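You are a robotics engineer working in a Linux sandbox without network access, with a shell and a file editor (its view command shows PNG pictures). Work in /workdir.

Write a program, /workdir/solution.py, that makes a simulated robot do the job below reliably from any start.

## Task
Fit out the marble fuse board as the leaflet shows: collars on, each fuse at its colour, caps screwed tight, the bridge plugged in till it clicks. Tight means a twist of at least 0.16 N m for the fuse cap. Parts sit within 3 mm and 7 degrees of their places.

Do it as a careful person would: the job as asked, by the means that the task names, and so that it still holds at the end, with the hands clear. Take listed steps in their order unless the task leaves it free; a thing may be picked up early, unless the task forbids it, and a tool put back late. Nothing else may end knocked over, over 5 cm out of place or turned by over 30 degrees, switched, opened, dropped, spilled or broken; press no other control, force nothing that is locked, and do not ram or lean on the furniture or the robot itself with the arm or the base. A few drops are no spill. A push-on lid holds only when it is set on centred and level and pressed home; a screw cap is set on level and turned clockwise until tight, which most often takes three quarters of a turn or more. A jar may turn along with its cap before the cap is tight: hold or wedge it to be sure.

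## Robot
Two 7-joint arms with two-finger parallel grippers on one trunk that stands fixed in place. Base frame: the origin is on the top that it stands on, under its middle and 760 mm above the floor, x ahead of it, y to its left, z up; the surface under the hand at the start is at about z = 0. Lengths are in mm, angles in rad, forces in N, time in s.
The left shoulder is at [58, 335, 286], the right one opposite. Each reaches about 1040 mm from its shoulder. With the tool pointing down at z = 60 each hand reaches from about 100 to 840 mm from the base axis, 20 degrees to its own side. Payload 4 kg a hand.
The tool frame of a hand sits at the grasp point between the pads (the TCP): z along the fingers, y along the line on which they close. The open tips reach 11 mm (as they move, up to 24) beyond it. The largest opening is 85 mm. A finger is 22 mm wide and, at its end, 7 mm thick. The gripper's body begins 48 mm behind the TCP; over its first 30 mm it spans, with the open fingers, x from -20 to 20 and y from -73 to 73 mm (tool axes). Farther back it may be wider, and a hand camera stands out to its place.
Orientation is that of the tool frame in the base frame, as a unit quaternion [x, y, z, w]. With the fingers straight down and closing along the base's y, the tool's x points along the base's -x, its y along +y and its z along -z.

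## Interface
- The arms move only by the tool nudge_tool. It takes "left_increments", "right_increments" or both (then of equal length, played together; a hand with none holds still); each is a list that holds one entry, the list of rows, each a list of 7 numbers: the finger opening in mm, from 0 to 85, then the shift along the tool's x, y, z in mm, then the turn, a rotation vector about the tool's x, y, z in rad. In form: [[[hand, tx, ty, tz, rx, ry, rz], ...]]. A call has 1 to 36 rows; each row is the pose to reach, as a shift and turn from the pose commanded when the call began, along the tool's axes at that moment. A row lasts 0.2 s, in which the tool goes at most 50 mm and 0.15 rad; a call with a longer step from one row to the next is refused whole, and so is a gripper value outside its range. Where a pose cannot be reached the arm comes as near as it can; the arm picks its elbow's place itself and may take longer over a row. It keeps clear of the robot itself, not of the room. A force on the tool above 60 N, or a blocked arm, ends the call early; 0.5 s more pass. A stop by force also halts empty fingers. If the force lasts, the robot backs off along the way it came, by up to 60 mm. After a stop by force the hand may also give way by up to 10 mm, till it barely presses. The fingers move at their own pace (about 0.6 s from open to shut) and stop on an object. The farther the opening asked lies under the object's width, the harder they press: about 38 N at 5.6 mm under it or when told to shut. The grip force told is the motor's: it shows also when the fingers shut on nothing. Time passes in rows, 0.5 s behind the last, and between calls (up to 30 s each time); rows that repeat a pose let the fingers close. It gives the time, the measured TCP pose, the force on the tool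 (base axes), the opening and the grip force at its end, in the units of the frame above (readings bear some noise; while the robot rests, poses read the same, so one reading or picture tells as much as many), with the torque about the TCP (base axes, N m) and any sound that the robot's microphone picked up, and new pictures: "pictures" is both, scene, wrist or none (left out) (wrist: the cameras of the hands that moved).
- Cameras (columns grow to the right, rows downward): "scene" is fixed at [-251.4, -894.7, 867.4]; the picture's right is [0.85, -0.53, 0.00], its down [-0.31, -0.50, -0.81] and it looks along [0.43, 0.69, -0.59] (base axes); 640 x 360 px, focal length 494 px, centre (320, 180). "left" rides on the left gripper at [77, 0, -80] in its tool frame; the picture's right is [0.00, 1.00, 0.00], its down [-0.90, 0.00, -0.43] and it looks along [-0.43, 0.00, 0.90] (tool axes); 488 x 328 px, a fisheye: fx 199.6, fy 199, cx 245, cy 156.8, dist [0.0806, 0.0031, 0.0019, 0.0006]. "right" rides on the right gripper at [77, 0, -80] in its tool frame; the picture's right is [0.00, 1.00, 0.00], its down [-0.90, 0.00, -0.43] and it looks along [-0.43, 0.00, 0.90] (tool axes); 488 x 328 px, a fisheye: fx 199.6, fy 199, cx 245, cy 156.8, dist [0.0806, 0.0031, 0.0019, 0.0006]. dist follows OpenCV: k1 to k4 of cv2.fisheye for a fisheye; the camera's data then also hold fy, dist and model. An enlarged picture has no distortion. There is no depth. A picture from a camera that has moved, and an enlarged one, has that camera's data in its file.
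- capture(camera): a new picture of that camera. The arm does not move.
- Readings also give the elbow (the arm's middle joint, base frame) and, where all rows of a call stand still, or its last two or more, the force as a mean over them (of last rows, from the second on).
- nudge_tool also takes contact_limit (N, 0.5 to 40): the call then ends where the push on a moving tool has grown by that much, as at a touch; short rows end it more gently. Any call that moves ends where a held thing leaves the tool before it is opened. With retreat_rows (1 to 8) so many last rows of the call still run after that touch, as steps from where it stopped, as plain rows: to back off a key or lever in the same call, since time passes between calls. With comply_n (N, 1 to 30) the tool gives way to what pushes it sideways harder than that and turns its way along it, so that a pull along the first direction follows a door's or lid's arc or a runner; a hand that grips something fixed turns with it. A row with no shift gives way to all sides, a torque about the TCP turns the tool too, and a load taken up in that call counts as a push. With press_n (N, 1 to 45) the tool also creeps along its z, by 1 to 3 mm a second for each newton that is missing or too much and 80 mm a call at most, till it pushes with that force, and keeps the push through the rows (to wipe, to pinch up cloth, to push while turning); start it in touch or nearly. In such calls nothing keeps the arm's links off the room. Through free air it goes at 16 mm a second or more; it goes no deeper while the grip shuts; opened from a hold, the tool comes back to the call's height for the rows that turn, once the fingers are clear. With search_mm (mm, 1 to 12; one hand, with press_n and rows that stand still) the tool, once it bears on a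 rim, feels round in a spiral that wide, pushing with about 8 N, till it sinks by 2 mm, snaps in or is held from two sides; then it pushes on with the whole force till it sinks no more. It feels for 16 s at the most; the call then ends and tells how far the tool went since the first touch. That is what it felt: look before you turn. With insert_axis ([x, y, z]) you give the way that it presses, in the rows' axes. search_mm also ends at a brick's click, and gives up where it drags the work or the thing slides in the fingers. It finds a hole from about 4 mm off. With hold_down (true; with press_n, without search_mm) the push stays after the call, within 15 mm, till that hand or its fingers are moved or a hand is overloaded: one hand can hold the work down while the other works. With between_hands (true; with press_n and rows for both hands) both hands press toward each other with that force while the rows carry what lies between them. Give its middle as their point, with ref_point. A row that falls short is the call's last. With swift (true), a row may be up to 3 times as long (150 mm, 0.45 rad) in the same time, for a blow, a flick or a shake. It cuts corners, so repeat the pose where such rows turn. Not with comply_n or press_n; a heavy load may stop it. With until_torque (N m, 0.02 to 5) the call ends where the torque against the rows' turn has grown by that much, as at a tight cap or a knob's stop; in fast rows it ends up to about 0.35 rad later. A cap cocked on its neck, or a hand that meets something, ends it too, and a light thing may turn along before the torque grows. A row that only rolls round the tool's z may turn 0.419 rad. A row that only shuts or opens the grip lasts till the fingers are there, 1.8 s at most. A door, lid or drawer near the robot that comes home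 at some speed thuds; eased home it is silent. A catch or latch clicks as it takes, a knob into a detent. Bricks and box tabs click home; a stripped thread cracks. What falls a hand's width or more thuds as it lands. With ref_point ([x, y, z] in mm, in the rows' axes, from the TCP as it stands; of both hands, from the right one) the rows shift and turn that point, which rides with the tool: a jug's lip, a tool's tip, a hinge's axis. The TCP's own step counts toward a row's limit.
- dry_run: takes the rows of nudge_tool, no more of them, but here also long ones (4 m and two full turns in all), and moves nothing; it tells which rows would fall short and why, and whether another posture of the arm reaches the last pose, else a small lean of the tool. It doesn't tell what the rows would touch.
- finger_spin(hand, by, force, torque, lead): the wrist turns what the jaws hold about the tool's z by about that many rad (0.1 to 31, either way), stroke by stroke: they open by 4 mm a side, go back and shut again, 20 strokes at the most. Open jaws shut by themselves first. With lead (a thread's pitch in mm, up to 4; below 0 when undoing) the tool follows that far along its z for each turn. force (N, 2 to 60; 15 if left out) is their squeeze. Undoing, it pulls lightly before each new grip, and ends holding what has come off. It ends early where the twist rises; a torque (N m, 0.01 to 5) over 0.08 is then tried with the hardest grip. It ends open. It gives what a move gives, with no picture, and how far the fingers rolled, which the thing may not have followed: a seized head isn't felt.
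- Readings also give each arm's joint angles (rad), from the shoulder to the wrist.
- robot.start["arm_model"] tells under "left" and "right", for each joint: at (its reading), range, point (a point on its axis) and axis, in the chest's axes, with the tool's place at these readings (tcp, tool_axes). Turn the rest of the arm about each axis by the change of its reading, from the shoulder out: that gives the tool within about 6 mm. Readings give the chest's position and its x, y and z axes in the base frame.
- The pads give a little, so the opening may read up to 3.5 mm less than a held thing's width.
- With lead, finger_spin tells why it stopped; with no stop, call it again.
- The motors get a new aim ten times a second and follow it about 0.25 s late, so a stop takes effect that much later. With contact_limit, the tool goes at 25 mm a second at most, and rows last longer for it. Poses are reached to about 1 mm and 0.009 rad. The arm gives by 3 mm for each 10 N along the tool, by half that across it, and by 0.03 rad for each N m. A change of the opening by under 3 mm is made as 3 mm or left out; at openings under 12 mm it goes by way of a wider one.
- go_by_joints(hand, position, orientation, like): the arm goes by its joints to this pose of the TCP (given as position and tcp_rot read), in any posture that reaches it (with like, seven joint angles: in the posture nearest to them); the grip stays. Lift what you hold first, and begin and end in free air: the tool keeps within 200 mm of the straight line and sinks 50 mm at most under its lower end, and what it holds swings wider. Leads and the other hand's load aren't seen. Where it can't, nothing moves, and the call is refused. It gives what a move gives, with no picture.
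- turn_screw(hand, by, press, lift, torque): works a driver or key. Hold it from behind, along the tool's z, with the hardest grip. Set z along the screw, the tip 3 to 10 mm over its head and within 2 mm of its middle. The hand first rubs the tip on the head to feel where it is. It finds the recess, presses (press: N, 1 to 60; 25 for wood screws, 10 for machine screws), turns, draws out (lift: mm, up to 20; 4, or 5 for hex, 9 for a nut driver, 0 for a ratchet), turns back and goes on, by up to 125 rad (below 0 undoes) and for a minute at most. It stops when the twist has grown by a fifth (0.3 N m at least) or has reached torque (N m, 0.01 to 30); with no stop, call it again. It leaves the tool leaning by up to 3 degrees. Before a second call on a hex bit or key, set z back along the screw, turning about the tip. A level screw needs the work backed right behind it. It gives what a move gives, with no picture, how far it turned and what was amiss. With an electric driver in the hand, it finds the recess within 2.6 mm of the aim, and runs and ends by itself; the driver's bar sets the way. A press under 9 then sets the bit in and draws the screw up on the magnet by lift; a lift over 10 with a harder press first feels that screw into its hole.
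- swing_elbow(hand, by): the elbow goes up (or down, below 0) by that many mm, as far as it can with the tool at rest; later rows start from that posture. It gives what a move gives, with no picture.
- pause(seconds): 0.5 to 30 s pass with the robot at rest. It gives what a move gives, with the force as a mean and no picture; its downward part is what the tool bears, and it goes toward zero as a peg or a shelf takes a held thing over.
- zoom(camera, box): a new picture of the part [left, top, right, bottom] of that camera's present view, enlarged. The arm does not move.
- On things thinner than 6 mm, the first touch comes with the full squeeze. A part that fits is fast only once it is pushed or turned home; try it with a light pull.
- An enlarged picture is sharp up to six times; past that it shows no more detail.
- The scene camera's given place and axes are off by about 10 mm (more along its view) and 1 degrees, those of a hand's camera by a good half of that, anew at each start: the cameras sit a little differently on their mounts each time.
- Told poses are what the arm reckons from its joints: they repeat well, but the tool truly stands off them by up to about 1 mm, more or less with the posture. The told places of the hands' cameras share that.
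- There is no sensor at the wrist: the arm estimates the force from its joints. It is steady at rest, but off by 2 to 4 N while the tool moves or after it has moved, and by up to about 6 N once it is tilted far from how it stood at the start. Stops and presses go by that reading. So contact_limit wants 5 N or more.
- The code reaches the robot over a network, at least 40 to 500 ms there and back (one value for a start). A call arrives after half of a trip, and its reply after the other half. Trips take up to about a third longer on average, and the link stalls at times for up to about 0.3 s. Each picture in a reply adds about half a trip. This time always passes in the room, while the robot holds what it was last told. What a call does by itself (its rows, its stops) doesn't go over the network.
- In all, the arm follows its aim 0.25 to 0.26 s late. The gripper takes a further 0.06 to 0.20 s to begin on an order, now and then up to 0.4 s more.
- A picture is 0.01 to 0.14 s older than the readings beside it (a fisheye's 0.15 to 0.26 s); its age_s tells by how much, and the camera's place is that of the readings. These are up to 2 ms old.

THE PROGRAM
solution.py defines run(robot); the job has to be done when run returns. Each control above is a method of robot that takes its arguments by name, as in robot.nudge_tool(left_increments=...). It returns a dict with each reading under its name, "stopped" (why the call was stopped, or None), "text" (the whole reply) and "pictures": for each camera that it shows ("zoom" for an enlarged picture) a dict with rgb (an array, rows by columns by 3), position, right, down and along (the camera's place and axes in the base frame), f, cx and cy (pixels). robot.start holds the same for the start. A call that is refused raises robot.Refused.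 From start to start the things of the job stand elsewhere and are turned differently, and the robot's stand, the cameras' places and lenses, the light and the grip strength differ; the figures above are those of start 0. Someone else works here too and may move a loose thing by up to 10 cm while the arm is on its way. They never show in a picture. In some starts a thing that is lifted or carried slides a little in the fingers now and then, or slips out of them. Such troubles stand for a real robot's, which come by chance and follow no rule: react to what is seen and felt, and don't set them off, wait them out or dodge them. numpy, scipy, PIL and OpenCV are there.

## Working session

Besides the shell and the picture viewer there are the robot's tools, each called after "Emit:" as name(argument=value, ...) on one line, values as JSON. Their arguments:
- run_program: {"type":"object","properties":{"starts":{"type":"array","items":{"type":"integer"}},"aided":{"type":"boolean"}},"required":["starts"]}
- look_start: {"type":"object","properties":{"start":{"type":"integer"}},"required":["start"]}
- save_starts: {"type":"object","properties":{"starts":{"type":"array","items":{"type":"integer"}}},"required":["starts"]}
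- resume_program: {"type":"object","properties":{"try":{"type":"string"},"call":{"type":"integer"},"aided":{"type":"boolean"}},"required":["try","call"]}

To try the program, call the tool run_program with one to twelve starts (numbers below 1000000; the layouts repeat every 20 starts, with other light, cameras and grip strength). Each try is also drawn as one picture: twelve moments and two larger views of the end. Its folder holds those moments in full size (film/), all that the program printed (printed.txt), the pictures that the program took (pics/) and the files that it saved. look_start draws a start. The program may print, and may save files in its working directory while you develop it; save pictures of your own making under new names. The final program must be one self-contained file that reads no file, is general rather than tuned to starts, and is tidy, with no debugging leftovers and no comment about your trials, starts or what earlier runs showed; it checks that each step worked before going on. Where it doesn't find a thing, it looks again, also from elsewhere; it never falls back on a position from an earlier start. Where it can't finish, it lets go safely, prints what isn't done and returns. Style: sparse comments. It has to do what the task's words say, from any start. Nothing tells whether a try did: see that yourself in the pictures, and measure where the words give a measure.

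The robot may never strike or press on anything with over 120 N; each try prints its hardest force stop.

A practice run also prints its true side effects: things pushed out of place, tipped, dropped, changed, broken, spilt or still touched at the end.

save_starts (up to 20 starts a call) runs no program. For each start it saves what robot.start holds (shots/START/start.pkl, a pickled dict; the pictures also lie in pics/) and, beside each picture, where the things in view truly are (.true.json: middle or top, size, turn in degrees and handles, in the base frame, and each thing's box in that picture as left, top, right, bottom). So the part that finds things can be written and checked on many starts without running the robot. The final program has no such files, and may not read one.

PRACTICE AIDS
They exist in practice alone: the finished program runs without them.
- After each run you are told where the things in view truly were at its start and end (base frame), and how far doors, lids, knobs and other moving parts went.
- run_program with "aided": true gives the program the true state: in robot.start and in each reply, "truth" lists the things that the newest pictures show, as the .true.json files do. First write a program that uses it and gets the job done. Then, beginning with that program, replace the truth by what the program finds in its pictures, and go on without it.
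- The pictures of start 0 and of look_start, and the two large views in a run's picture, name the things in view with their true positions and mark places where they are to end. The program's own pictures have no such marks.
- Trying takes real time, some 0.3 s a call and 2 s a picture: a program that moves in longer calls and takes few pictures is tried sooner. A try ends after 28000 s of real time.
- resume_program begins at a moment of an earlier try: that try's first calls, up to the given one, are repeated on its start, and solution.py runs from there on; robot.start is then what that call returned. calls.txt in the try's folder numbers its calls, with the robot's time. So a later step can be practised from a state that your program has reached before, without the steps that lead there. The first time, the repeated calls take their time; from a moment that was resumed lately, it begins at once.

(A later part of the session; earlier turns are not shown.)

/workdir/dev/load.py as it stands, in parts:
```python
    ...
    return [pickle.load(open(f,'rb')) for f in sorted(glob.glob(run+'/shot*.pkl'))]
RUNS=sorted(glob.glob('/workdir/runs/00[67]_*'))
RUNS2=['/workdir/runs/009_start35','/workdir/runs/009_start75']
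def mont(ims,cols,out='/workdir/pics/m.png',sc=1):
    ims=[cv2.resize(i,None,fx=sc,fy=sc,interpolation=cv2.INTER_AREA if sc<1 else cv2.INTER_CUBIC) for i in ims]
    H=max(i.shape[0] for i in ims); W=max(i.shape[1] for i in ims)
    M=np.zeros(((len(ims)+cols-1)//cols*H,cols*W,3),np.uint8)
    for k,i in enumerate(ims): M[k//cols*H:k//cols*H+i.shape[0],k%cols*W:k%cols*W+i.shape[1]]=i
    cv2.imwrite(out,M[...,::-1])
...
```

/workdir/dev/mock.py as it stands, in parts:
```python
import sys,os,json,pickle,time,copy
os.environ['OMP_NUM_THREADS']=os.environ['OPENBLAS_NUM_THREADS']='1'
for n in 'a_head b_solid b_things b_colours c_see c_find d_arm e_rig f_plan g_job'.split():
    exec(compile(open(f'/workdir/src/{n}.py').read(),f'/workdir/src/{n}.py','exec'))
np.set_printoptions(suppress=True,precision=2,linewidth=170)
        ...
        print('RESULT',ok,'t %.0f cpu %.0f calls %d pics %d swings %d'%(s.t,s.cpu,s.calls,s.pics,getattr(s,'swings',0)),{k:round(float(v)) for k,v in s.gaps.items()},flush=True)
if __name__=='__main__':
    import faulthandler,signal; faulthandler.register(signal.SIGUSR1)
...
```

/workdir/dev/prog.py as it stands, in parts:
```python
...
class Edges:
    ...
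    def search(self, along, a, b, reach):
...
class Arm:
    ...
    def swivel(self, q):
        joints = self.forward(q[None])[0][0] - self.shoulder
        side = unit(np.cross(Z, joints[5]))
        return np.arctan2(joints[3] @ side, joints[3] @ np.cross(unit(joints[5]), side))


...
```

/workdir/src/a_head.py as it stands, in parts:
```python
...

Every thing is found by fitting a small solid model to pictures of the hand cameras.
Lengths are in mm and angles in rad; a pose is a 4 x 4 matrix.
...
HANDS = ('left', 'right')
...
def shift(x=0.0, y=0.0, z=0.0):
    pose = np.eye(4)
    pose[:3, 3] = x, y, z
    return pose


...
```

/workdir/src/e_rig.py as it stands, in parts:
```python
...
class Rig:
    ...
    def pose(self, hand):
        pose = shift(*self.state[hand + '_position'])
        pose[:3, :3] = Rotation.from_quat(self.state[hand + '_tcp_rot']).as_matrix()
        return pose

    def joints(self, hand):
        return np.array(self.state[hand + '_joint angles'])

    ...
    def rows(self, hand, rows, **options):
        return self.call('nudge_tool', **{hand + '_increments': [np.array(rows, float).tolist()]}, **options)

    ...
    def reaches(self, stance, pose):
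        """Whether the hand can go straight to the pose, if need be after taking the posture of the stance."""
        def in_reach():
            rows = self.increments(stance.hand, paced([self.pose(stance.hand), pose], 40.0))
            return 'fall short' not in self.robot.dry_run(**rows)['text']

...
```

```bash
cd /workdir && cat /tmp/m_all.txt | cut -c1-200 | grep -v "search bridge" | head -120; cat > dev/rec.py <<'E'
import pickle,sys,glob,os,re,time
os.environ['OMP_NUM_THREADS']=os.environ['OPENBLAS_NUM_THREADS']='1'
def load_prog(path=None):
    if path: exec(compile(open(path).read(),path,'exec'),globals())
    else:
        for n in 'a_head b_solid b_things b_colours c_see c_find d_arm e_rig f_plan g_job'.split():
            exec(compile(open(f'/workdir/src/{n}.py').read(),f'/workdir/src/{n}.py','exec'),globals())
    np.set_printoptions(suppress=True,precision=2,linewidth=200)
def rundir(n): return sorted(glob.glob('/workdir/runs/*_start%s'%n))[-1] if '_' not in str(n) else '/workdir/runs/'+n
def records(n):
    f=open(rundir(n)+'/calls.pkl','rb'); start=pickle.load(f); R=[]
    while True:
        try: R.append(pickle.load(f))
        except EOFError: return start,R
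def pose_of(r,h):
    T=shift(*r[h+'_position']); T[:3,:3]=Rotation.from_quat(r[h+'_tcp_rot']).as_matrix(); return T
def mont(ims,cols,out='/workdir/pics/m.png',sc=1):
    ims=[cv2.resize(i,None,fx=sc,fy=sc,interpolation=cv2.INTER_AREA if sc<1 else cv2.INTER_CUBIC) for i in ims]
    H=max(i.shape[0] for i in ims); W=max(i.shape[1] for i in ims)
    M=np.zeros(((len(ims)+cols-1)//cols*H,cols*W,3),np.uint8)
    for k,i in enumerate(ims): M[k//cols*H:k//cols*H+i.shape[0],k%cols*W:k%cols*W+i.shape[1]]=i
    cv2.imwrite(out,M[...,::-1])
def line(k,rec,arms,prev):
    name,kw,r,st,real=rec
    where='<'.join(s.split(':')[0] for s in st if s.split(':')[0] not in('call','rows','play','line','in_reach','persist','<genexpr>','run','<listcomp>','<module>','fill'))[:38]
    if isinstance(r,str): return '%3d %s %s REFUSED %s'%(k,name,where,r)
    hs=[h for h in HANDS if h+'_increments' in kw or kw.get('hand')==h or kw.get('camera')==h]
    out='%3d %5.1f %-5s %-38s'%(k,r.get('t',0) or 0,name[:5],where)
    if name=='zoom': return out+hs[0][0]
    if name=='dry_run': return out+r['text'][-150:].replace('\n',' ')
    for h in hs:
        q=np.array(r[h+'_joint angles']); n=len(kw[h+'_increments'][0]) if h+'_increments' in kw else 0
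        out+=' %s n%d %s w%.0f F%s Tz%.2f sw%.2f'%(h[0],n,np.round(r[h+'_position']).astype(int),r[h+'_width'],np.round(r[h+'_force']).astype(int),r[h+'_torque'][2],arms[h].swivel(q))
        if VERB: out+=' q%s'%q.round(1)
    ex=[l for l in r['text'].split('\n') if re.search('heard|short|stopped|rolled|since the first|strokes|elbow went',l)]
    return out+' '+' | '.join(e[:110] for e in ex)
VERB=False
def show(n,a=0,b=9999,pat=None):
    start,R=records(n); arms={h:Arm(start,h) for h in HANDS}
    for k in range(a,min(b,len(R))):
        l=line(k,R[k],arms,None)
        if not pat or re.search(pat,l): print(l)
def zooms(n,ks,cols=4,sc=.8):
    start,R=records(n); ims=[]
    for k in ks:
        if R[k][0]=='zoom':
            im=R[k][2]['pictures']['zoom']['rgb'].copy(); cv2.putText(im,str(k),(5,25),0,.9,(255,255,0),2); ims.append(im)
    mont(ims,cols,sc=sc)
if __name__=='__main__':
    load_prog(); VERB='-v' in sys.argv; a=[x for x in sys.argv[1:] if x!='-v']
    show(a[0],int(a[1]) if len(a)>1 else 0,int(a[2]) if len(a)>2 else 9999,a[3] if len(a)>3 else None)
E
python3 dev/rec.py 115 0 60
```

```text
=== layout 0
   [mock 432] short left [357. 251. 286.] [-0.35 -0.54 -0.72  2.53  0.17  0.25  1.84]
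   [mock 442] go_by_joints left 2.91
   [mock 450] go_by_joints left 2.38
   [mock 456] go_by_joints left 1.66
The fuse board is fitted out.
RESULT True t 489 cpu 35 calls 283 pics 72 swings 2 {'leaflet': 98, 'mill': 74, 'nut': 25, 'crisper': 71, 'arms': 119, 'post': 31, '-swivel': -98, 'hands': 9}
=== layout 1
The fuse board is fitted out.
RESULT True t 473 cpu 35 calls 281 pics 73 swings 1 {'leaflet': 127, 'mill': 105, 'nut': 34, 'crisper': 54, 'arms': 97, 'post': 77, '-swivel': -98, 'hands': 9}
=== layout 3
The fuse board is fitted out.
RESULT True t 485 cpu 36 calls 285 pics 73 swings 0 {'leaflet': 109, 'mill': 94, 'nut': 22, 'crisper': 37, 'arms': 128, 'post': 84, '-swivel': -65, 'hands': 8}
=== layout 4
   [mock 98] CRASH left crisper [183. 408.  63.]
collar on the blue socket: the arm was stopped: the force on the tool passed its limit
   [mock 116] CRASH left crisper [179. 411.  87.]
collar on the blue socket: the arm was stopped: the force on the tool passed its limit
   [mock 134] CRASH left crisper [176. 414.  98.]
collar on the blue socket: the arm was stopped: the force on the tool passed its limit
   [mock 163] CRASH right other hand [206. 357. 189.]
collar on the blue socket: the arm was stopped: the force on the tool passed its limit
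   [mock 164] CRASH right other hand [207. 358. 189.]
collar on the blue socket: the arm was stopped: the force on the tool passed its limit
   [mock 165] CRASH right other hand [207. 358. 189.]
collar on the blue socket: the arm was stopped: the force on the tool passed its limit
   [mock 174] touch load
   [mock 175] let go of collar gap 0 [176. 402.  10.]
   [mock 178] CRASH right other hand [203. 369. 189.]
collar on the blue socket: the arm was stopped: the force on the tool passed its limit
   [mock 179] CRASH right other hand [203. 368. 189.]
collar on the blue socket: the arm was stopped: the force on the tool passed its limit
   [mock 180] CRASH right other hand [203. 368. 189.]
clearing the hands: the arm was stopped: the force on the tool passed its limit
Not done: collar on the blue socket, green fuse, red fuse, blue fuse, cap on the green socket, cap on the red socket, cap on the blue socket, bridge
RESULT False t 180 cpu 48 calls 133 pics 62 swings 0 {'leaflet': 70, 'mill': 46, 'nut': 19, 'crisper': -9, 'arms': -7, 'post': 23, '-swivel': -69, 'hands': -3}
=== layout 5
The fuse board is fitted out.
RESULT True t 463 cpu 35 calls 279 pics 73 swings 0 {'leaflet': 77, 'mill': 76, 'nut': 20, 'crisper': 63, 'arms': 102, 'post': 85, '-swivel': -78, 'hands': 8}
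=== layout 6
bridge: the part does not show in its place
bridge: no such part is to be found within reach
bridge: no such part is to be found within reach
The fuse board is fitted out.
RESULT True t 665 cpu 128 calls 395 pics 156 swings 0 {'leaflet': 110, 'mill': 53, 'nut': 24, 'crisper': 65, 'arms': 82, 'post': 70, 'hands': 9, '-swivel': -84}
=== layout 7
The fuse board is fitted out.
RESULT True t 462 cpu 32 calls 276 pics 70 swings 0 {'leaflet': 106, 'mill': 108, 'nut': 25, 'crisper': 50, 'arms': 130, 'post': 36, '-swivel': -72, 'hands': 9}
=== layout 8
   [mock 73] CRASH left crisper [209. 437. 108.]
collar on the red socket: the arm was stopped: the force on the tool passed its limit
   [mock 78] CRASH left crisper [204. 442.  82.]
collar on the red socket: the arm was stopped: the force on the tool passed its limit
   [mock 93] CRASH left crisper [201. 442.  84.]
collar on the red socket: the arm was stopped: the force on the tool passed its limit
   [mock 108] CRASH left crisper [198. 445. 107.]
collar on the red socket: the arm was stopped: the force on the tool passed its limit
   [mock 122] CRASH left crisper [208. 441. 117.]
collar on the red socket: the arm was stopped: the force on the tool passed its limit
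   [mock 510] touch hand on 137.76227511348833
The fuse board is fitted out.
RESULT True t 551 cpu 55 calls 336 pics 102 swings 2 {'leaflet': 67, 'mill': 69, 'nut': 20, 'crisper': -8, 'arms': 65, 'post': 41, '-swivel': -90, 'hands': 3}
=== layout 9
   [mock 73] touch crisper
collar on the red socket: the fingers touched something on the way down
   [mock 85] CRASH left crisper [290. 461. 117.]
collar on the red socket: the arm was stopped: the force on the tool passed its limit
   [mock 87] CRASH left crisper [272. 475. 135.]
collar on the red socket: the arm was stopped: the force on the tool passed its limit
   [mock 94] CRASH left crisper [275. 438. 115.]
collar on the red socket: the arm was stopped: the force on the tool passed its limit
   [mock 107] CRASH left crisper [279. 436. 117.]
collar on the red socket: the arm was stopped: the force on the tool passed its limit
The fuse board is fitted out.
RESULT True t 578 cpu 55 calls 340 pics 95 swings 2 {'leaflet': 99, 'mill': 50, 'nut': 14, 'crisper': -3, 'arms': 106, 'post': -7, '-swivel': -103, 'hands': 9}
=== layout 10
The fuse board is fitted out.
RESULT True t 471 cpu 38 calls 284 pics 77 swings 1 {'leaflet': 115, 'mill': 117, 'nut': 24, 'crisper': 15, 'arms': 83, 'post': 63, '-swivel': -84, 'hands': 9}
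=== layout 11
The fuse board is fitted out.
RESULT True t 467 cpu 35 calls 281 pics 70 swings 1 {'leaflet': 102, 'mill': 104, 'nut': 21, 'crisper': 20, 'arms': 97, 'post': 98, '-swivel': -92, 'hands': 9}
=== layout 12
   [mock 104] touch hand on 132.92614490761403
   [mock 108] search collar off 0.3
The fuse board is fitted out.
RESULT True t 474 cpu 33 calls 279 pics 70 swings 1 {'leaflet': 41, 'mill': 37, 'nut': 21, 'crisper': 48, 'arms': 130, 'post': 41, '-swivel': -83, 'hands': 9}
=== layout 13
The fuse board is fitted out.
RESULT True t 500 cpu 33 calls 289 pics 71 swings 2 {'leaflet': 110, 'mill': 76, 'nut': 25, 'crisper': 42, 'arms': 97, 'post': 30, '-swivel': -109, 'hands': 9}
=== layout 14
   [mock 100] CRASH left crisper [223. 431. 111.]
collar on the blue socket: the arm was stopped: the force on the tool passed its limit
   [mock 105] CRASH left crisper [200. 437. 103.]
collar on the blue socket: the arm was stopped: the force on the tool passed its limit
   [mock 123] CRASH left crisper [203. 435. 122.]
collar on the blue socket: the arm was stopped: the force on the tool passed its limit
   [mock 140] CRASH left crisper [196. 437. 123.]
collar on the blue socket: the arm was stopped: the force on the tool passed its limit
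   [mock 160] CRASH right other hand [283. 289. 178.]
collar on the blue socket: the arm was stopped: the force on the tool passed its limit
   [mock 163] CRASH right other hand [284. 289. 184.]
collar on the blue socket: the arm was stopped: the force on the tool passed its limit
   [mock 164] CRASH right other hand [284. 289. 184.]
collar on the blue socket: the arm was stopped: the force on the tool passed its limit
   [mock 165] CRASH right other hand [284. 289. 184.]
collar on the blue socket: the arm was stopped: the force on the tool passed its limit
Not done: collar on the blue socket, green fuse, red fuse, blue fuse, cap on the green socket, cap on the red socket, cap on the blue socket, bridge
RESULT False t 170 cpu 43 calls 122 pics 55 swings 0 {'leaflet': 104, 'mill': 95, 'nut': 61, 'crisper': -4, 'arms': 45, 'post': 62, '-swivel': -54, 'hands': -4}
=== layout 16
The fuse board is fitted out.
RESULT True t 479 cpu 36 calls 280 pics 71 swings 1 {'leaflet': 101, 'mill': 109, 'nut': 17, 'crisper': 61, 'arms': 135, 'post': 38, '-swivel': -91, 'hands': 9}
=== layout 17
   [mock 472] short left [405.  76. 225.] [-0.43  0.38 -1.33  2.53 -0.85 -0.6   3.05]
   [mock 473] short left [436. 191. 243.] [ 0.42  0.01 -0.2   2.53 -1.08 -0.4   3.05]
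The fuse board is fitted out.
RESULT True t 475 cpu 35 calls 282 pics 72 swings 1 {'leaflet': 72, 'mill': 49, 'nut': 25, 'crisper': 23, 'arms': 123, 'post': 38, '-swivel': -91, 'hands': 9}
=== layout 18
   [mock 154] short right [337. -28. 164.] [-0.18  0.56 -1.26  2.53 -0.92 -0.61  3.05]
   [mock 161] go_by_joints right 1.83
The fuse board is fitted out.
  0   2.1 nudge travel<begin                           l n7 [373 328 299] w85 F[ 0  0 -1] Tz0.04 sw0.21 r n7 [ 375 -326  300] w85 F[ 0  1 -1] Tz-0.03 sw-0.22 
  1   0.0 zoom  look<look<begin<_run_code             l
  2   0.0 zoom  look<look<begin<_run_code             r
  3   4.8 nudge travel<park<go<calibrate<begin         r n4 [ 330 -410  280] w85 F[ 0  0 -1] Tz0.01 sw-0.06 
  4   7.5 nudge travel<go<calibrate<begin              l n10 [344 -17 214] w85 F[0 0 0] Tz-0.10 sw0.40 
  5   0.0 zoom  look<calibrate<begin<_run_code        l
  6  10.7 nudge roll<calibrate<begin                   l n9 [344 -18 214] w85 F[0 1 0] Tz0.03 sw-0.62 
  7   0.0 zoom  look<calibrate<begin<_run_code        l
  8  12.3 nudge calibrate<begin                        l n4 [345 -17 129] w85 F[0 0 1] Tz0.06 sw-0.64 
  9   0.0 zoom  look<calibrate<begin<_run_code        l
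 10  16.8 nudge travel<park<go<calibrate<begin         l n14 [331 410 278] w85 F[-2 -1 -2] Tz0.01 sw-0.08 
 11  19.8 nudge travel<go<calibrate<begin              r n11 [341 -18 215] w85 F[ 2 -1  1] Tz-0.04 sw-0.35 
 12   0.0 zoom  look<calibrate<begin<_run_code        r
 13  22.9 nudge roll<calibrate<begin                   r n9 [342 -19 215] w85 F[ 1 -1  0] Tz0.18 sw0.55 
 14   0.0 zoom  look<calibrate<begin<_run_code        r
 15  24.6 nudge calibrate<begin                        r n4 [342 -19 129] w85 F[ 0 -2  2] Tz0.17 sw0.55 
 16   0.0 zoom  look<calibrate<begin<_run_code        r
 17  29.4 nudge travel<begin                           l n17 [373 327 299] w85 F[ 0  0 -1] Tz0.10 sw-0.27 r n17 [ 374 -326  301] w85 F[ 1  0 -1] Tz-0.08 sw0.19 
 18   0.0 zoom  look<look<take_stock<begin            l
 19   0.0 zoom  look<look<examine<take_stock<begin    l
 20   0.0 zoom  look<look<examine<take_stock<begin    l
 21   0.0 zoom  look<look<examine<take_stock<begin    l
 22   0.0 zoom  look<look<examine<take_stock<begin    l
 23   0.0 zoom  look<look<examine<take_stock<begin    l
 24   0.0 zoom  look<look<examine<take_stock<begin    l
 25   0.0 zoom  look<look<examine<take_stock<begin    l
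 26   0.0 zoom  look<look<take_stock<begin            r
 27   0.0 zoom  look<look<examine<take_stock<begin    r
 28   0.0 zoom  look<look<examine<take_stock<begin    r
 29   0.0 zoom  look<look<examine<take_stock<begin    r
 30   0.0 zoom  look<look<examine<take_stock<begin    r
 31   0.0 zoom  look<look<examine<take_stock<begin    r
 32   0.0 zoom  look<look<examine<take_stock<begin    r
 33  51.6 nudge travel<park<go<fetch                   r n5 [ 330 -410  279] w85 F[1 1 0] Tz0.15 sw0.04 
 34  54.2 nudge travel<go<fetch                        l n9 [280 315  99] w67 F[2 0 0] Tz0.12 sw0.04 
 35   0.0 zoom  look<look<examine<fetch               l
 36   0.0 dry_r reaches<take<fetch                    every row is in reach
 37  56.4 nudge take<fetch                             l n3 [278 315  56] w67 F[ 1 -1 -1] Tz0.10 sw0.10 
 38  57.9 nudge feel<take<fetch                        l n3 [279 315  37] w67 F[ 0 -1  0] Tz0.13 sw0.13 
 39  59.6 nudge fingers<take<fetch                     l n1 [279 315  37] w50 F[ 0 -1  0] Tz0.12 sw0.13 
 40  60.9 nudge feel<take<fetch                        l n2 [279 315  48] w50 F[0 0 0] Tz0.11 sw0.16 
 41  64.1 nudge travel<go<insert                       l n9 [313  42 113] w50 F[ 0  0 -2] Tz0.13 sw0.40 
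 42   0.0 zoom  look<look<aim<insert                  l
 43   0.0 dry_r reaches<insert                        every row is in reach
 44  66.3 nudge insert                                 l n2 [314  41  95] w50 F[ 0  1 -2] Tz0.09 sw0.43 
 45   0.0 zoom  look<look<aim<insert                  l
 46  68.8 nudge feel<insert                            l n5 [314  42  63] w50 F[-2  1  4] Tz0.23 sw0.44 
 47  70.4 nudge fingers<release<insert                 l n1 [314  42  63] w60 F[-1  0 -2] Tz0.21 sw0.44 
 48  71.5 nudge rise<insert                            l n2 [315  42  87] w60 F[-1  0 -1] Tz0.08 sw0.44 
 49   0.0 zoom  look<look<fit_in<height_in<insert     l
 50  74.0 nudge travel<go<fetch                        l n6 [278 238 108] w67 F[ 0  0 -1] Tz0.20 sw0.33 
 51   0.0 zoom  look<look<examine<fetch               l
 52   0.0 dry_r reaches<take<fetch                    every row is in reach
 53  76.1 nudge take<fetch                             l n3 [278 238  55] w67 F[-1  0 -1] Tz0.21 sw0.37 
 54  77.6 nudge feel<take<fetch                        l n3 [277 237  36] w67 F[ 0 -1 -1] Tz0.13 sw0.36 
 55  79.2 nudge fingers<take<fetch                     l n1 [277 237  36] w50 F[ 0 -1 -1] Tz0.11 sw0.36 
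 56  80.4 nudge feel<take<fetch                        l n2 [277 237  49] w50 F[ 1  0 -2] Tz0.33 sw0.37 
 57  82.9 nudge travel<go<insert                       l n9 [330 -24 113] w50 F[ 0 -1 -1] Tz0.15 sw0.48 
 58   0.0 zoom  look<look<aim<insert                  l
 59   0.0 dry_r reaches<insert                        every row is in reach
```

```bash
cd /workdir && python3 dev/rec.py 115 134 185 | cut -c1-260; python3 dev/rec.py 115 272 | cut -c1-300
cat > dev/events.py <<'E'
exec(open('/workdir/dev/rec.py').read().split("if __name__")[0]); load_prog()
FIX=('marble fuse board','fuse rack','cap board','crisper box','nutcracker','fuse board leaflet','coffee mill')
for n in sys.argv[1:]:
    start,R=records(n); print('==',n); last={}
    for k,rec in enumerate([(0,0,start)]+R):
        r=rec[2]
        if isinstance(r,str): continue
        for t in r.get('truth') or []:
            if t['name'] in FIX:
                v=np.r_[t['centre'],t['yaw']]
                if t['name'] not in last: last[t['name']]=(v,k-1)
                elif np.abs(v-last[t['name']][0]).max()>2.5: print('  ',t['name'],last[t['name']][0],'->',v,'calls',last[t['name']][1],k-1); last[t['name']]=(v,k-1)
                else: last[t['name']]=(last[t['name']][0],k-1)
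E
python3 dev/events.py 100 101 102 103 104 107 109 112 113 115 118 119
```

```text
134   0.0 dry_r reaches<take<fetch                    every row is in reach
135 174.8 nudge take<fetch                             r n3 [ 257 -311   77] w55 F[ 1  0 -1] Tz-0.07 sw-0.27 
136 176.7 nudge feel<take<fetch                        r n4 [ 257 -311   49] w55 F[-1  2  0] Tz0.25 sw-0.30 
137 178.4 nudge fingers<take<fetch                     r n1 [ 258 -311   49] w38 F[-1  2  0] Tz0.21 sw-0.31 
138 179.6 nudge feel<take<fetch                        r n2 [ 258 -311   61] w38 F[ 0  0 -1] Tz-0.02 sw-0.31 
139 182.9 nudge travel<go<insert                       r n12 [319  44 144] w38 F[ 0 -1  0] Tz0.13 sw-0.50 
140   0.0 zoom  look<look<aim<insert                  r
141   0.0 dry_r reaches<insert                        every row is in reach
142 184.4 nudge insert                                 r n2 [319  44 123] w38 F[-1  0 -2] Tz0.14 sw-0.50 
143   0.0 zoom  look<look<aim<insert                  r
144 186.9 nudge feel<insert                            r n4 [319  44  98] w38 F[0 1 0] Tz0.04 sw-0.50 stopped in row 4 (right hand): the force on the tool changed by as much as was asked; the commanded pose now l
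145 187.9 nudge fingers<release<insert                 r n1 [319  45  98] w48 F[ 0  1 -2] Tz0.00 sw-0.50 
146 188.9 nudge rise<insert                            r n2 [319  45 131] w48 F[-1  1  0] Tz-0.13 sw-0.50 
147   0.0 zoom  look<look<fit_in<height_in<insert     r
148 191.4 nudge travel<go<screw                        r n6 [311  45 144] w48 F[ 1 -1  0] Tz0.13 sw-0.46 
149   0.0 zoom  look<look<fit_in<height_in<cap_height<r
150 192.9 nudge screw                                  r n2 [311  44 124] w48 F[2 0 0] Tz0.24 sw-0.46 
151 194.7 nudge feel<screw                             r n4 [312  44  97] w48 F[ 1 -2  1] Tz0.12 sw-0.46 
152 197.9 nudge roll<screw                             r n9 [311  44  96] w38 F[-2 -5 -1] Tz0.14 sw0.71 
153 201.4 nudge roll<screw                             r n9 [310  45  95] w38 F[-2 -4  1] Tz0.03 sw1.24 
154 203.9 swing mind_elbow<roll<screw                  r n0 [310  45  95] w38 F[-2  0  3] Tz0.10 sw0.42 
155 206.6 nudge roll<screw                             r n8 [312  45  94] w47 F[1 0 0] Tz0.00 sw-0.49 
156 209.5 nudge roll<screw                             r n8 [312  45  94] w47 F[ 1 -1  0] Tz0.19 sw-1.22 
157 211.9 swing mind_elbow<roll<screw                  r n0 [312  45  94] w47 F[ 1  1 -1] Tz-0.07 sw-0.41 
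158 215.3 nudge roll<screw                             r n8 [311  44  93] w38 F[-2 -4  0] Tz0.22 sw0.48 
159 217.8 nudge roll<screw                             r n7 [311  45  93] w38 F[-3 -7  1] Tz0.03 sw1.17 
160 220.2 swing mind_elbow<roll<screw                  r n0 [311  45  93] w38 F[-2 -2  1] Tz0.14 sw0.41 
161 222.9 nudge roll<screw                             r n8 [312  45  92] w47 F[ 1 -2 -1] Tz0.28 sw-0.49 
162 225.4 nudge roll<screw                             r n7 [312  45  92] w47 F[ 0 -1  2] Tz0.22 sw-0.97 
163 227.5 swing mind_elbow<roll<screw                  r n0 [312  45  92] w47 F[ 1 -2 -1] Tz0.12 sw-0.42 
164 230.4 nudge roll<screw                             r n8 [311  44  92] w37 F[-1 -4  0] Tz0.16 sw0.50 
165 233.0 nudge roll<screw                             r n7 [311  45  91] w37 F[-1 -2  0] Tz0.23 sw0.94 
166 235.0 swing mind_elbow<roll<screw                  r n0 [311  45  91] w37 F[-1 -1  0] Tz0.16 sw0.42 
167 237.7 nudge roll<screw                             r n8 [312  45  90] w47 F[0 1 0] Tz-0.05 sw-0.51 
168 240.2 nudge roll<screw                             r n7 [312  45  91] w47 F[ 0 -1  0] Tz0.02 sw-1.25 
169 242.7 swing mind_elbow<roll<screw                  r n0 [312  45  90] w47 F[ 0 -1  0] Tz0.17 sw-0.44 
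170 245.6 nudge roll<screw                             r n8 [311  44  89] w38 F[-1 -3  0] Tz0.12 sw0.47 
171 248.2 nudge roll<screw                             r n7 [311  45  88] w38 F[-1 -3  0] Tz0.25 sw0.96 
172 250.2 swing mind_elbow<roll<screw                  r n0 [311  45  88] w38 F[-2 -1  0] Tz0.26 sw0.43 
173 252.0 nudge roll<screw                             r n5 [313  45  88] w47 F[ 2 -2  0] Tz0.16 sw0.35 
174 255.0 nudge roll<screw                             r n8 [311  44  87] w38 F[ 0 -4  1] Tz0.15 sw0.95 
175 280.8 finge screw                                  r n0 [311  45  86] w57 F[1 0 0] Tz0.30 sw0.36 fingers rolled: 1.641 | strokes: 3 | stopped: the twist at the wrist rose to the torque asked for
176 281.9 nudge rise<screw                             r n2 [312  44 117] w57 F[ 0 -1  0] Tz0.05 sw0.36 
177   0.0 zoom  look<look<fit_in<height_in<cap_height<r
178 285.5 nudge travel<go<fetch                        r n12 [ 286 -388  132] w57 F[1 0 0] Tz-0.07 sw0.14 
179   0.0 zoom  look<look<examine<fetch               r
180   0.0 dry_r reaches<take<fetch                    every row is in reach
181 287.9 nudge take<fetch                             r n4 [ 284 -387   75] w57 F[ 0 -1  0] Tz0.26 sw0.19 
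182 289.8 nudge feel<take<fetch                        r n4 [ 284 -388   48] w57 F[3 1 2] Tz0.23 sw0.18 
183 291.0 nudge fingers<take<fetch                     r n1 [ 284 -388   48] w37 F[3 1 2] Tz0.23 sw0.18 
184 292.2 nudge feel<take<fetch                        r n2 [ 284 -387   61] w37 F[ 1 -1 -1] Tz-0.09 sw0.18 
272 514.6 nudge rise<screw                             r n2 [344 -87 117] w56 F[1 0 0] Tz-0.06 sw0.32 
273   0.0 zoom  look<look<fit_in<height_in<cap_height<r
274 519.4 nudge travel<go<fetch                        r n17 [ 348 -379  134] w35 F[ 0  0 -1] Tz0.23 sw-0.00 
275   0.0 zoom  look<look<examine<fetch               r
276   0.0 dry_r reaches<take<fetch                    every row is in reach
277 521.8 nudge take<fetch                             r n3 [ 347 -380   85] w35 F[ 1  0 -1] Tz0.28 sw-0.02 
278 523.6 nudge feel<take<fetch                        r n4 [ 348 -381   58] w35 F[-1  0  0] Tz0.26 sw-0.04 
279 524.9 nudge fingers<take<fetch                     r n1 [ 348 -381   58] w18 F[0 0 0] Tz0.22 sw-0.04 
280 526.1 nudge feel<take<fetch                        r n2 [ 347 -380   70] w18 F[ 0  1 -3] Tz0.16 sw-0.03 
281 528.9 nudge travel<go<insert                       r n10 [409 -76 160] w18 F[0 0 0] Tz0.05 sw-0.11 
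282   0.0 zoom  look<look<aim<insert                  r
283   0.0 dry_r reaches<insert                        every row is in reach
284 530.8 nudge insert                                 r n4 [407 -74 103] w18 F[ 1  0 -1] Tz0.22 sw-0.14 
285   0.0 zoom  look<look<aim<insert                  r
286 532.9 nudge feel<insert                            r n4 [405 -74  84] w18 F[1 0 0] Tz0.22 sw-0.15 stopped in row 4 (right hand): the force on the tool changed by as much as was asked; the commanded pose now l
287 546.9 nudge press<insert                           r n5 [407 -79  70] w18 F[ 1  0 -1] Tz0.26 sw-0.17 the right tool went since the first touch: [1.5, -5.5, -14.4] | heard: snap | stopped in row 5 (right hand): it sank and bears again, or is held from two sides; the commanded pose is now t
288 547.9 nudge fingers<release<insert                 r n1 [407 -79  70] w28 F[ 1 -1 -2] Tz0.29 sw-0.17 
289 549.0 nudge rise<insert                            r n2 [407 -79 106] w28 F[-1  1 -2] Tz-0.16 sw-0.15 
290   0.0 zoom  look<look<fit_in<height_in<insert     r
291 550.3 nudge rise<withdraw<end                      r n2 [407 -80 136] w28 F[ 0  1 -1] Tz0.05 sw-0.14 
292 553.0 nudge travel<park<end                        r n10 [ 329 -411  280] w28 F[1 0 0] Tz0.02 sw-0.03 
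== 100
== 101
== 102
   fuse rack [260. 290.  16. -90.] -> [263. 287.  16. -90.] calls 162 163
   marble fuse board [281.  25.  30.  80.] -> [275.  24.  30.  77.] calls 169 170
   fuse rack [263. 287.  16. -90.] -> [262. 280.  16. -91.] calls 179 180
   fuse rack [262. 280.  16. -91.] -> [260. 274.  16. -92.] calls 196 197
   marble fuse board [275.  24.  30.  77.] -> [285.  27.  30.  73.] calls 347 348
   marble fuse board [285.  27.  30.  73.] -> [279.  21.  30.  74.] calls 353 354
   marble fuse board [279.  21.  30.  74.] -> [278.  24.  30.  75.] calls 354 355
== 103
   marble fuse board [352. -17.  30.  85.] -> [348. -20.  30.  87.] calls 325 326
== 104
== 107
== 109
== 112
   crisper box [425. 506.  86. -90.] -> [412. 520.  85. -95.] calls 53 63
== 113
== 115
== 118
== 119
   crisper box [425. 606.  86. -90.] -> [422. 610.  86. -91.] calls 45 72
   crisper box [422. 610.  86. -91.] -> [422. 617.  85. -93.] calls 74 75
```

```bash
cd /workdir && grep -B1 finger_spin runs/009_start35/calls.txt; grep -i -A2 "spin" runs/009_start35/log.txt | cut -c1-330 | head -40; for n in 100 101 102 103 104 107 109 112 113 115 118 119; do echo == $n; python3 dev/rec.py $n 0 9999 "finge |torque grew|press<" | cut -c1-250; done
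```

```text
103 113.3 s nudge_tool
104 163.3 s finger_spin
105 163.3 s zoom
106 204.7 s finger_spin
--
128 231.0 s nudge_tool
129 290.8 s finger_spin
130 290.8 s zoom
131 342.5 s finger_spin
--
153 368.5 s nudge_tool
154 429.4 s finger_spin
155 429.5 s zoom
156 481.7 s finger_spin
  spin [310.9  44.1  93.8] -0.401 [0.1, -0.2, -2.0] [-0.01, 0.01, -0.01] 56.8 50.0 None
     TEXT ['fingers rolled: 12.008', 'strokes: 5'] ['left_mean force', 'right_mean force', 'fingers rolled', 'strokes']
    truth socket collar [311.0, 45.0, 45.0] -73.0 0 [36.0, 54.0]
--
  spin [311.8  44.4  90.6] -0.761 [-0.6, -0.9, -0.4] [0.12, -0.14, -0.12] 55.9 41.4 the twist at the wrist rose to the torque asked for
     TEXT ['fingers rolled: 6.667', 'strokes: 5', 'stopped: the twist at the wrist rose to the torque asked for'] ['left_mean force', 'right_mean force', 'fingers rolled', 'strokes']
    truth socket collar [311.0, 45.0, 45.0] -73.0 0 [36.0, 54.0]
--
  spin [327.6 -21.9  94.4] -2.758 [-0.2, -0.9, 0.0] [0.11, 0.04, -0.07] 56.4 59.8 None
     TEXT ['fingers rolled: 12.008', 'strokes: 5'] ['left_mean force', 'right_mean force', 'fingers rolled', 'strokes']
    truth socket collar [327.0, -22.0, 45.0] -73.0 0 [36.0, 54.0]
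--
  spin [327.4 -21.7  90.4] -0.871 [-0.4, -1.2, 0.1] [0.09, -0.07, -0.19] 55.9 51.7 the twist at the wrist rose to the torque asked for
     TEXT ['fingers rolled: 6.859', 'strokes: 5', 'stopped: the twist at the wrist rose to the torque asked for'] ['left_mean force', 'right_mean force', 'fingers rolled', 'strokes']
    truth socket collar [327.0, -22.0, 45.0] -73.0 0 [36.0, 54.0]
--
  spin [344.3 -87.3  93.6] -2.616 [-0.8, 0.3, 0.1] [0.0, -0.11, 0.08] 55.9 60.9 None
     TEXT ['fingers rolled: 12.008', 'strokes: 5'] ['left_mean force', 'right_mean force', 'fingers rolled', 'strokes']
    truth socket collar [344.0, -88.0, 45.0] -65.0 0 [36.0, 54.0]
--
  spin [344.5 -87.9  89.4] -0.661 [0.5, -0.5, 0.1] [0.05, 0.12, 0.04] 55.3 52.3 the twist at the wrist rose to the torque asked for
     TEXT ['fingers rolled: 6.807', 'strokes: 5', 'stopped: the twist at the wrist rose to the torque asked for'] ['left_mean force', 'right_mean force', 'fingers rolled', 'strokes']
    truth socket collar [344.0, -88.0, 45.0] -65.0 0 [36.0, 54.0]
== 100
172 279.9 finge screw                                  r n0 [239  84  85] w55 F[ 0 -2  3] Tz-0.06 sw0.15 fingers rolled: 2.129 | strokes: 3 | stopped: the twist at the wrist rose to the torque asked for
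220 393.8 finge screw                                  r n0 [242  16  86] w55 F[ 0 -2  1] Tz0.04 sw-0.09 fingers rolled: 1.71 | strokes: 3 | stopped: the twist at the wrist rose to the torque asked for
267 506.6 finge screw                                  r n0 [245 -51  86] w54 F[ 1 -1  1] Tz-0.12 sw0.23 fingers rolled: 1.239 | strokes: 3 | stopped: the twist at the wrist rose to the torque asked for
296 567.4 nudge press<insert                           l n5 [306 -48  73] w18 F[ 0 -1 11] Tz0.03 sw0.21 the left tool went since the first touch: [-2.0, -0.7, 0.0]
297 584.2 nudge press<insert                           l n5 [306 -48  73] w18 F[4 0 9] Tz-0.06 sw0.21 the left tool went since the first touch: [-0.1, 0.5, 0.1]
302 592.7 nudge press<press_home<insert                l n5 [309 -47  90] w0 F[-4 11 46] Tz0.15 sw0.31 heard: snap
== 101
214 337.8 finge screw                                  r n0 [297 148  86] w54 F[0 0 0] Tz-0.09 sw0.55 fingers rolled: 1.623 | strokes: 3 | stopped: the twist at the wrist rose to the torque asked for
264 458.9 finge screw                                  r n0 [296  80  86] w56 F[1 1 0] Tz-0.08 sw0.39 fingers rolled: 1.361 | strokes: 3 | stopped: the twist at the wrist rose to the torque asked for
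340 629.2 finge screw                                  l n0 [295  12  87] w55 F[ 0  0 -2] Tz0.13 sw0.77 fingers rolled: 1.815 | strokes: 3 | stopped: the twist at the wrist rose to the torque asked for
373 690.5 nudge press<insert                           l n5 [359  15  71] w18 F[1 0 0] Tz0.23 sw0.79 the left tool went since the first touch: [-0.2, 0.4, -1.2] | heard: snap | stopped in row 5 (left hand): it sank and bears again, or is held from tw
== 102
170 250.2 nudge press<insert                           l n5 [269 -45  88] w22 F[ 0 -2  9] Tz-0.15 sw0.43 the left tool went since the first touch: [-13.1, -1.2, -1.1]
251 406.3 finge screw                                  r n0 [273 -46  86] w56 F[0 2 0] Tz0.09 sw0.06 fingers rolled: 2.251 | strokes: 4 | stopped: the twist at the wrist rose to the torque asked for
298 520.1 finge screw                                  r n0 [288  21  87] w56 F[-1  1 -1] Tz0.02 sw0.52 fingers rolled: 2.269 | strokes: 3 | stopped: the twist at the wrist rose to the torque asked for
371 716.1 finge screw                                  l n0 [312  86  86] w57 F[ 1  0 -1] Tz-0.32 sw0.38 fingers rolled: 2.723 | strokes: 3 | stopped: the twist at the wrist rose to the torque asked for
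443 840.2 nudge press<insert                           l n5 [252 101  79] w18 F[ 0 -1  0] Tz-0.08 sw0.10 the left tool went since the first touch: [-1.4, 2.2, -14.1] | heard: snap | stopped in row 5 (left hand): it sank and bears again, or is held fr
== 103
192 336.5 finge screw                                  r n0 [359 -85  86] w56 F[-1  0  0] Tz0.17 sw0.08 fingers rolled: 1.1 | strokes: 3 | stopped: the twist at the wrist rose to the torque asked for
257 482.6 finge screw                                  r n0 [365 -18  87] w56 F[-1 -1  0] Tz0.17 sw-0.04 fingers rolled: 1.222 | strokes: 3 | stopped: the twist at the wrist rose to the torque asked for
305 603.4 finge screw                                  r n0 [372  50  87] w56 F[-1 -1  0] Tz0.11 sw0.58 fingers rolled: 0.75 | strokes: 3 | stopped: the twist at the wrist rose to the torque asked for
325 641.6 nudge press<insert                           r n5 [313  52  67] w40 F[-2  0 -2] Tz0.12 sw-0.46 the right tool went since the first touch: [-4.0, -1.5, -3.9] | heard: snap | stopped in row 5 (right hand): it sank and bears again, or is held 
326 659.0 nudge press<insert                           r n5 [307  49  66] w40 F[4 3 9] Tz-0.72 sw-0.48 the right tool went since the first touch: [-5.2, -3.2, -0.7]
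== 104
176 286.6 finge screw                                  r n0 [204  89  87] w56 F[ 1  1 -2] Tz0.04 sw0.02 fingers rolled: 1.693 | strokes: 3 | stopped: the twist at the wrist rose to the torque asked for
220 400.1 finge screw                                  r n0 [197  22  87] w56 F[1 1 0] Tz-0.01 sw0.13 fingers rolled: 1.257 | strokes: 3 | stopped: the twist at the wrist rose to the torque asked for
262 506.5 finge screw                                  r n0 [190 -45  86] w56 F[ 1  0 -1] Tz-0.04 sw0.20 fingers rolled: 1.257 | strokes: 3 | stopped: the twist at the wrist rose to the torque asked for
== 107
183 290.9 finge screw                                  r n0 [248  89  87] w55 F[ 1  1 -1] Tz0.22 sw-0.06 fingers rolled: 0.716 | strokes: 2 | stopped: the twist at the wrist rose to the torque asked for
230 404.1 finge screw                                  r n0 [246  21  86] w55 F[0 0 1] Tz0.19 sw0.11 fingers rolled: 0.716 | strokes: 2 | stopped: the twist at the wrist rose to the torque asked for
274 513.3 finge screw                                  r n0 [243 -47  87] w56 F[0 0 2] Tz0.11 sw0.04 fingers rolled: 0.716 | strokes: 2 | stopped: the twist at the wrist rose to the torque asked for
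302 563.1 nudge press<insert                           l n5 [304 -48  72] w18 F[0 0 2] Tz0.13 sw0.22 the left tool went since the first touch: [-2.1, -0.3, 0.3] | stopped in row 5 (left hand): it sank and bears again, or is held from two sides; the c
303 580.3 nudge press<insert                           l n5 [303 -47  72] w18 F[13  0  6] Tz0.04 sw0.21 the left tool went since the first touch: [-1.3, 1.6, 0.3]
== 109
 68 125.9 nudge press<insert                           l n5 [329 -40  62] w50 F[ 3 -2  1] Tz0.05 sw0.28 the left tool went since the first touch: [1.8, 4.1, -17.1] | stopped in row 5 (left hand): it sank and bears again, or is held from two sides; th
198 337.2 finge screw                                  r n0 [328 -36  86] w56 F[ 1  0 -2] Tz-0.19 sw0.01 fingers rolled: 2.251 | strokes: 4 | stopped: the twist at the wrist rose to the torque asked for
248 453.3 finge screw                                  r n0 [365  21  86] w56 F[-1  1  0] Tz0.06 sw0.51 fingers rolled: 0.75 | strokes: 3 | stopped: the twist at the wrist rose to the torque asked for
312 610.6 finge screw                                  l n0 [403  78  87] w56 F[ 1 -1  0] Tz0.08 sw0.66 fingers rolled: 2.042 | strokes: 3 | stopped: the twist at the wrist rose to the torque asked for
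== 112
187 291.5 finge screw                                  r n0 [227 -53  86] w55 F[-2  0  1] Tz0.02 sw0.03 fingers rolled: 1.78 | strokes: 4 | stopped: the twist at the wrist rose to the torque asked for
234 402.8 finge screw                                  r n0 [288 -80  86] w56 F[ 0 -1  0] Tz-0.06 sw0.02 fingers rolled: 1.693 | strokes: 3 | stopped: the twist at the wrist rose to the torque asked for
283 517.0 finge screw                                  r n0 [ 349 -108   87] w56 F[-1 -1  0] Tz-0.12 sw0.57 fingers rolled: 0.925 | strokes: 3 | stopped: the twist at the wrist rose to the torque asked for
313 580.2 nudge press<insert                           l n5 [369 -48  73] w18 F[ 1  7 11] Tz-0.15 sw0.08 the left tool went since the first touch: [-1.1, 0.2, -0.1]
314 588.9 nudge press<insert                           l n5 [370 -48  72] w18 F[-2 -1  0] Tz0.02 sw0.09 the left tool went since the first touch: [0.7, 0.8, -1.1] | heard: snap | stopped in row 5 (left hand): it sank and bears again, or is held from 
== 113
179 314.6 finge screw                                  r n0 [208 -24  86] w56 F[ 2 -1 -1] Tz0.05 sw0.04 fingers rolled: 2.059 | strokes: 3 | stopped: the twist at the wrist rose to the torque asked for
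226 436.0 finge screw                                  r n0 [276 -25  87] w56 F[ 1 -1  0] Tz0.11 sw0.11 fingers rolled: 1.047 | strokes: 3 | stopped: the twist at the wrist rose to the torque asked for
275 557.3 finge screw                                  r n0 [344 -26  87] w55 F[ 2  0 -1] Tz0.05 sw0.26 fingers rolled: 1.082 | strokes: 3 | stopped: the twist at the wrist rose to the torque asked for
305 624.1 nudge press<insert                           l n5 [341  39  72] w18 F[-1  7  9] Tz0.00 sw0.10 the left tool went since the first touch: [-1.3, 0.4, 0.0]
306 632.7 nudge press<insert                           l n5 [342  40  70] w18 F[-1 -1  1] Tz-0.04 sw0.10 the left tool went since the first touch: [0.6, 0.2, -1.6] | heard: snap | stopped in row 5 (left hand): it sank and bears again, or is held from
== 115
175 280.8 finge screw                                  r n0 [311  45  86] w57 F[1 0 0] Tz0.30 sw0.36 fingers rolled: 1.641 | strokes: 3 | stopped: the twist at the wrist rose to the torque asked for
221 394.4 finge screw                                  r n0 [327 -21  87] w56 F[ 0 -1  0] Tz0.00 sw0.58 fingers rolled: 0.75 | strokes: 3 | stopped: the twist at the wrist rose to the torque asked for
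271 513.5 finge screw                                  r n0 [344 -87  87] w56 F[2 0 0] Tz0.02 sw0.33 fingers rolled: 1.047 | strokes: 3 | stopped: the twist at the wrist rose to the torque asked for
287 546.9 nudge press<insert                           r n5 [407 -79  70] w18 F[ 1  0 -1] Tz0.26 sw-0.17 the right tool went since the first touch: [1.5, -5.5, -14.4] | heard: snap | stopped in row 5 (right hand): it sank and bears again, or is held 
== 118
195 335.2 finge screw                                  r n0 [298 115  87] w56 F[2 0 1] Tz0.04 sw0.44 fingers rolled: 1.257 | strokes: 3 | stopped: the twist at the wrist rose to the torque asked for
247 460.9 finge screw                                  r n0 [301  48  86] w55 F[ 1 -2  1] Tz0.04 sw0.20 fingers rolled: 0.716 | strokes: 2 | stopped: the twist at the wrist rose to the torque asked for
294 578.5 finge screw                                  r n0 [304 -20  86] w56 F[ 1 -2  0] Tz0.09 sw0.32 fingers rolled: 1.536 | strokes: 3 | stopped: the twist at the wrist rose to the torque asked for
310 607.1 nudge press<insert                           r n5 [368 -24  70] w18 F[ 0 -2  2] Tz0.00 sw-0.31 the right tool went since the first touch: [0.0, -1.5, -1.6] | heard: snap | stopped in row 5 (right hand): it sank and bears again, or is held f
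== 119
183 285.6 finge screw                                  r n0 [243  98  88] w55 F[0 2 1] Tz-0.02 sw-0.06 fingers rolled: 0.716 | strokes: 2 | stopped: the twist at the wrist rose to the torque asked for
231 401.1 finge screw                                  r n0 [242  30  87] w56 F[ 1  2 -1] Tz0.07 sw0.21 fingers rolled: 1.257 | strokes: 3 | stopped: the twist at the wrist rose to the torque asked for
281 516.8 finge screw                                  r n0 [241 -38  87] w57 F[ 0  2 -1] Tz0.01 sw-0.18 fingers rolled: 1.1 | strokes: 3 | stopped: the twist at the wrist rose to the torque asked for
316 582.9 nudge press<insert                           l n5 [304 -36  73] w18 F[0 1 4] Tz0.28 sw0.82 the left tool went since the first touch: [-1.1, -0.4, -10.4] | stopped in row 5 (left hand): it sank and bears again, or is held from two sides; the
317 599.8 nudge press<insert                           l n5 [303 -36  72] w18 F[ 1  4 11] Tz0.36 sw0.79 the left tool went since the first touch: [-0.6, -0.3, -0.3]
322 608.2 nudge press<press_home<insert                l n5 [303 -38  91] w0 F[-4 12 45] Tz0.59 sw0.78 heard: snap
```

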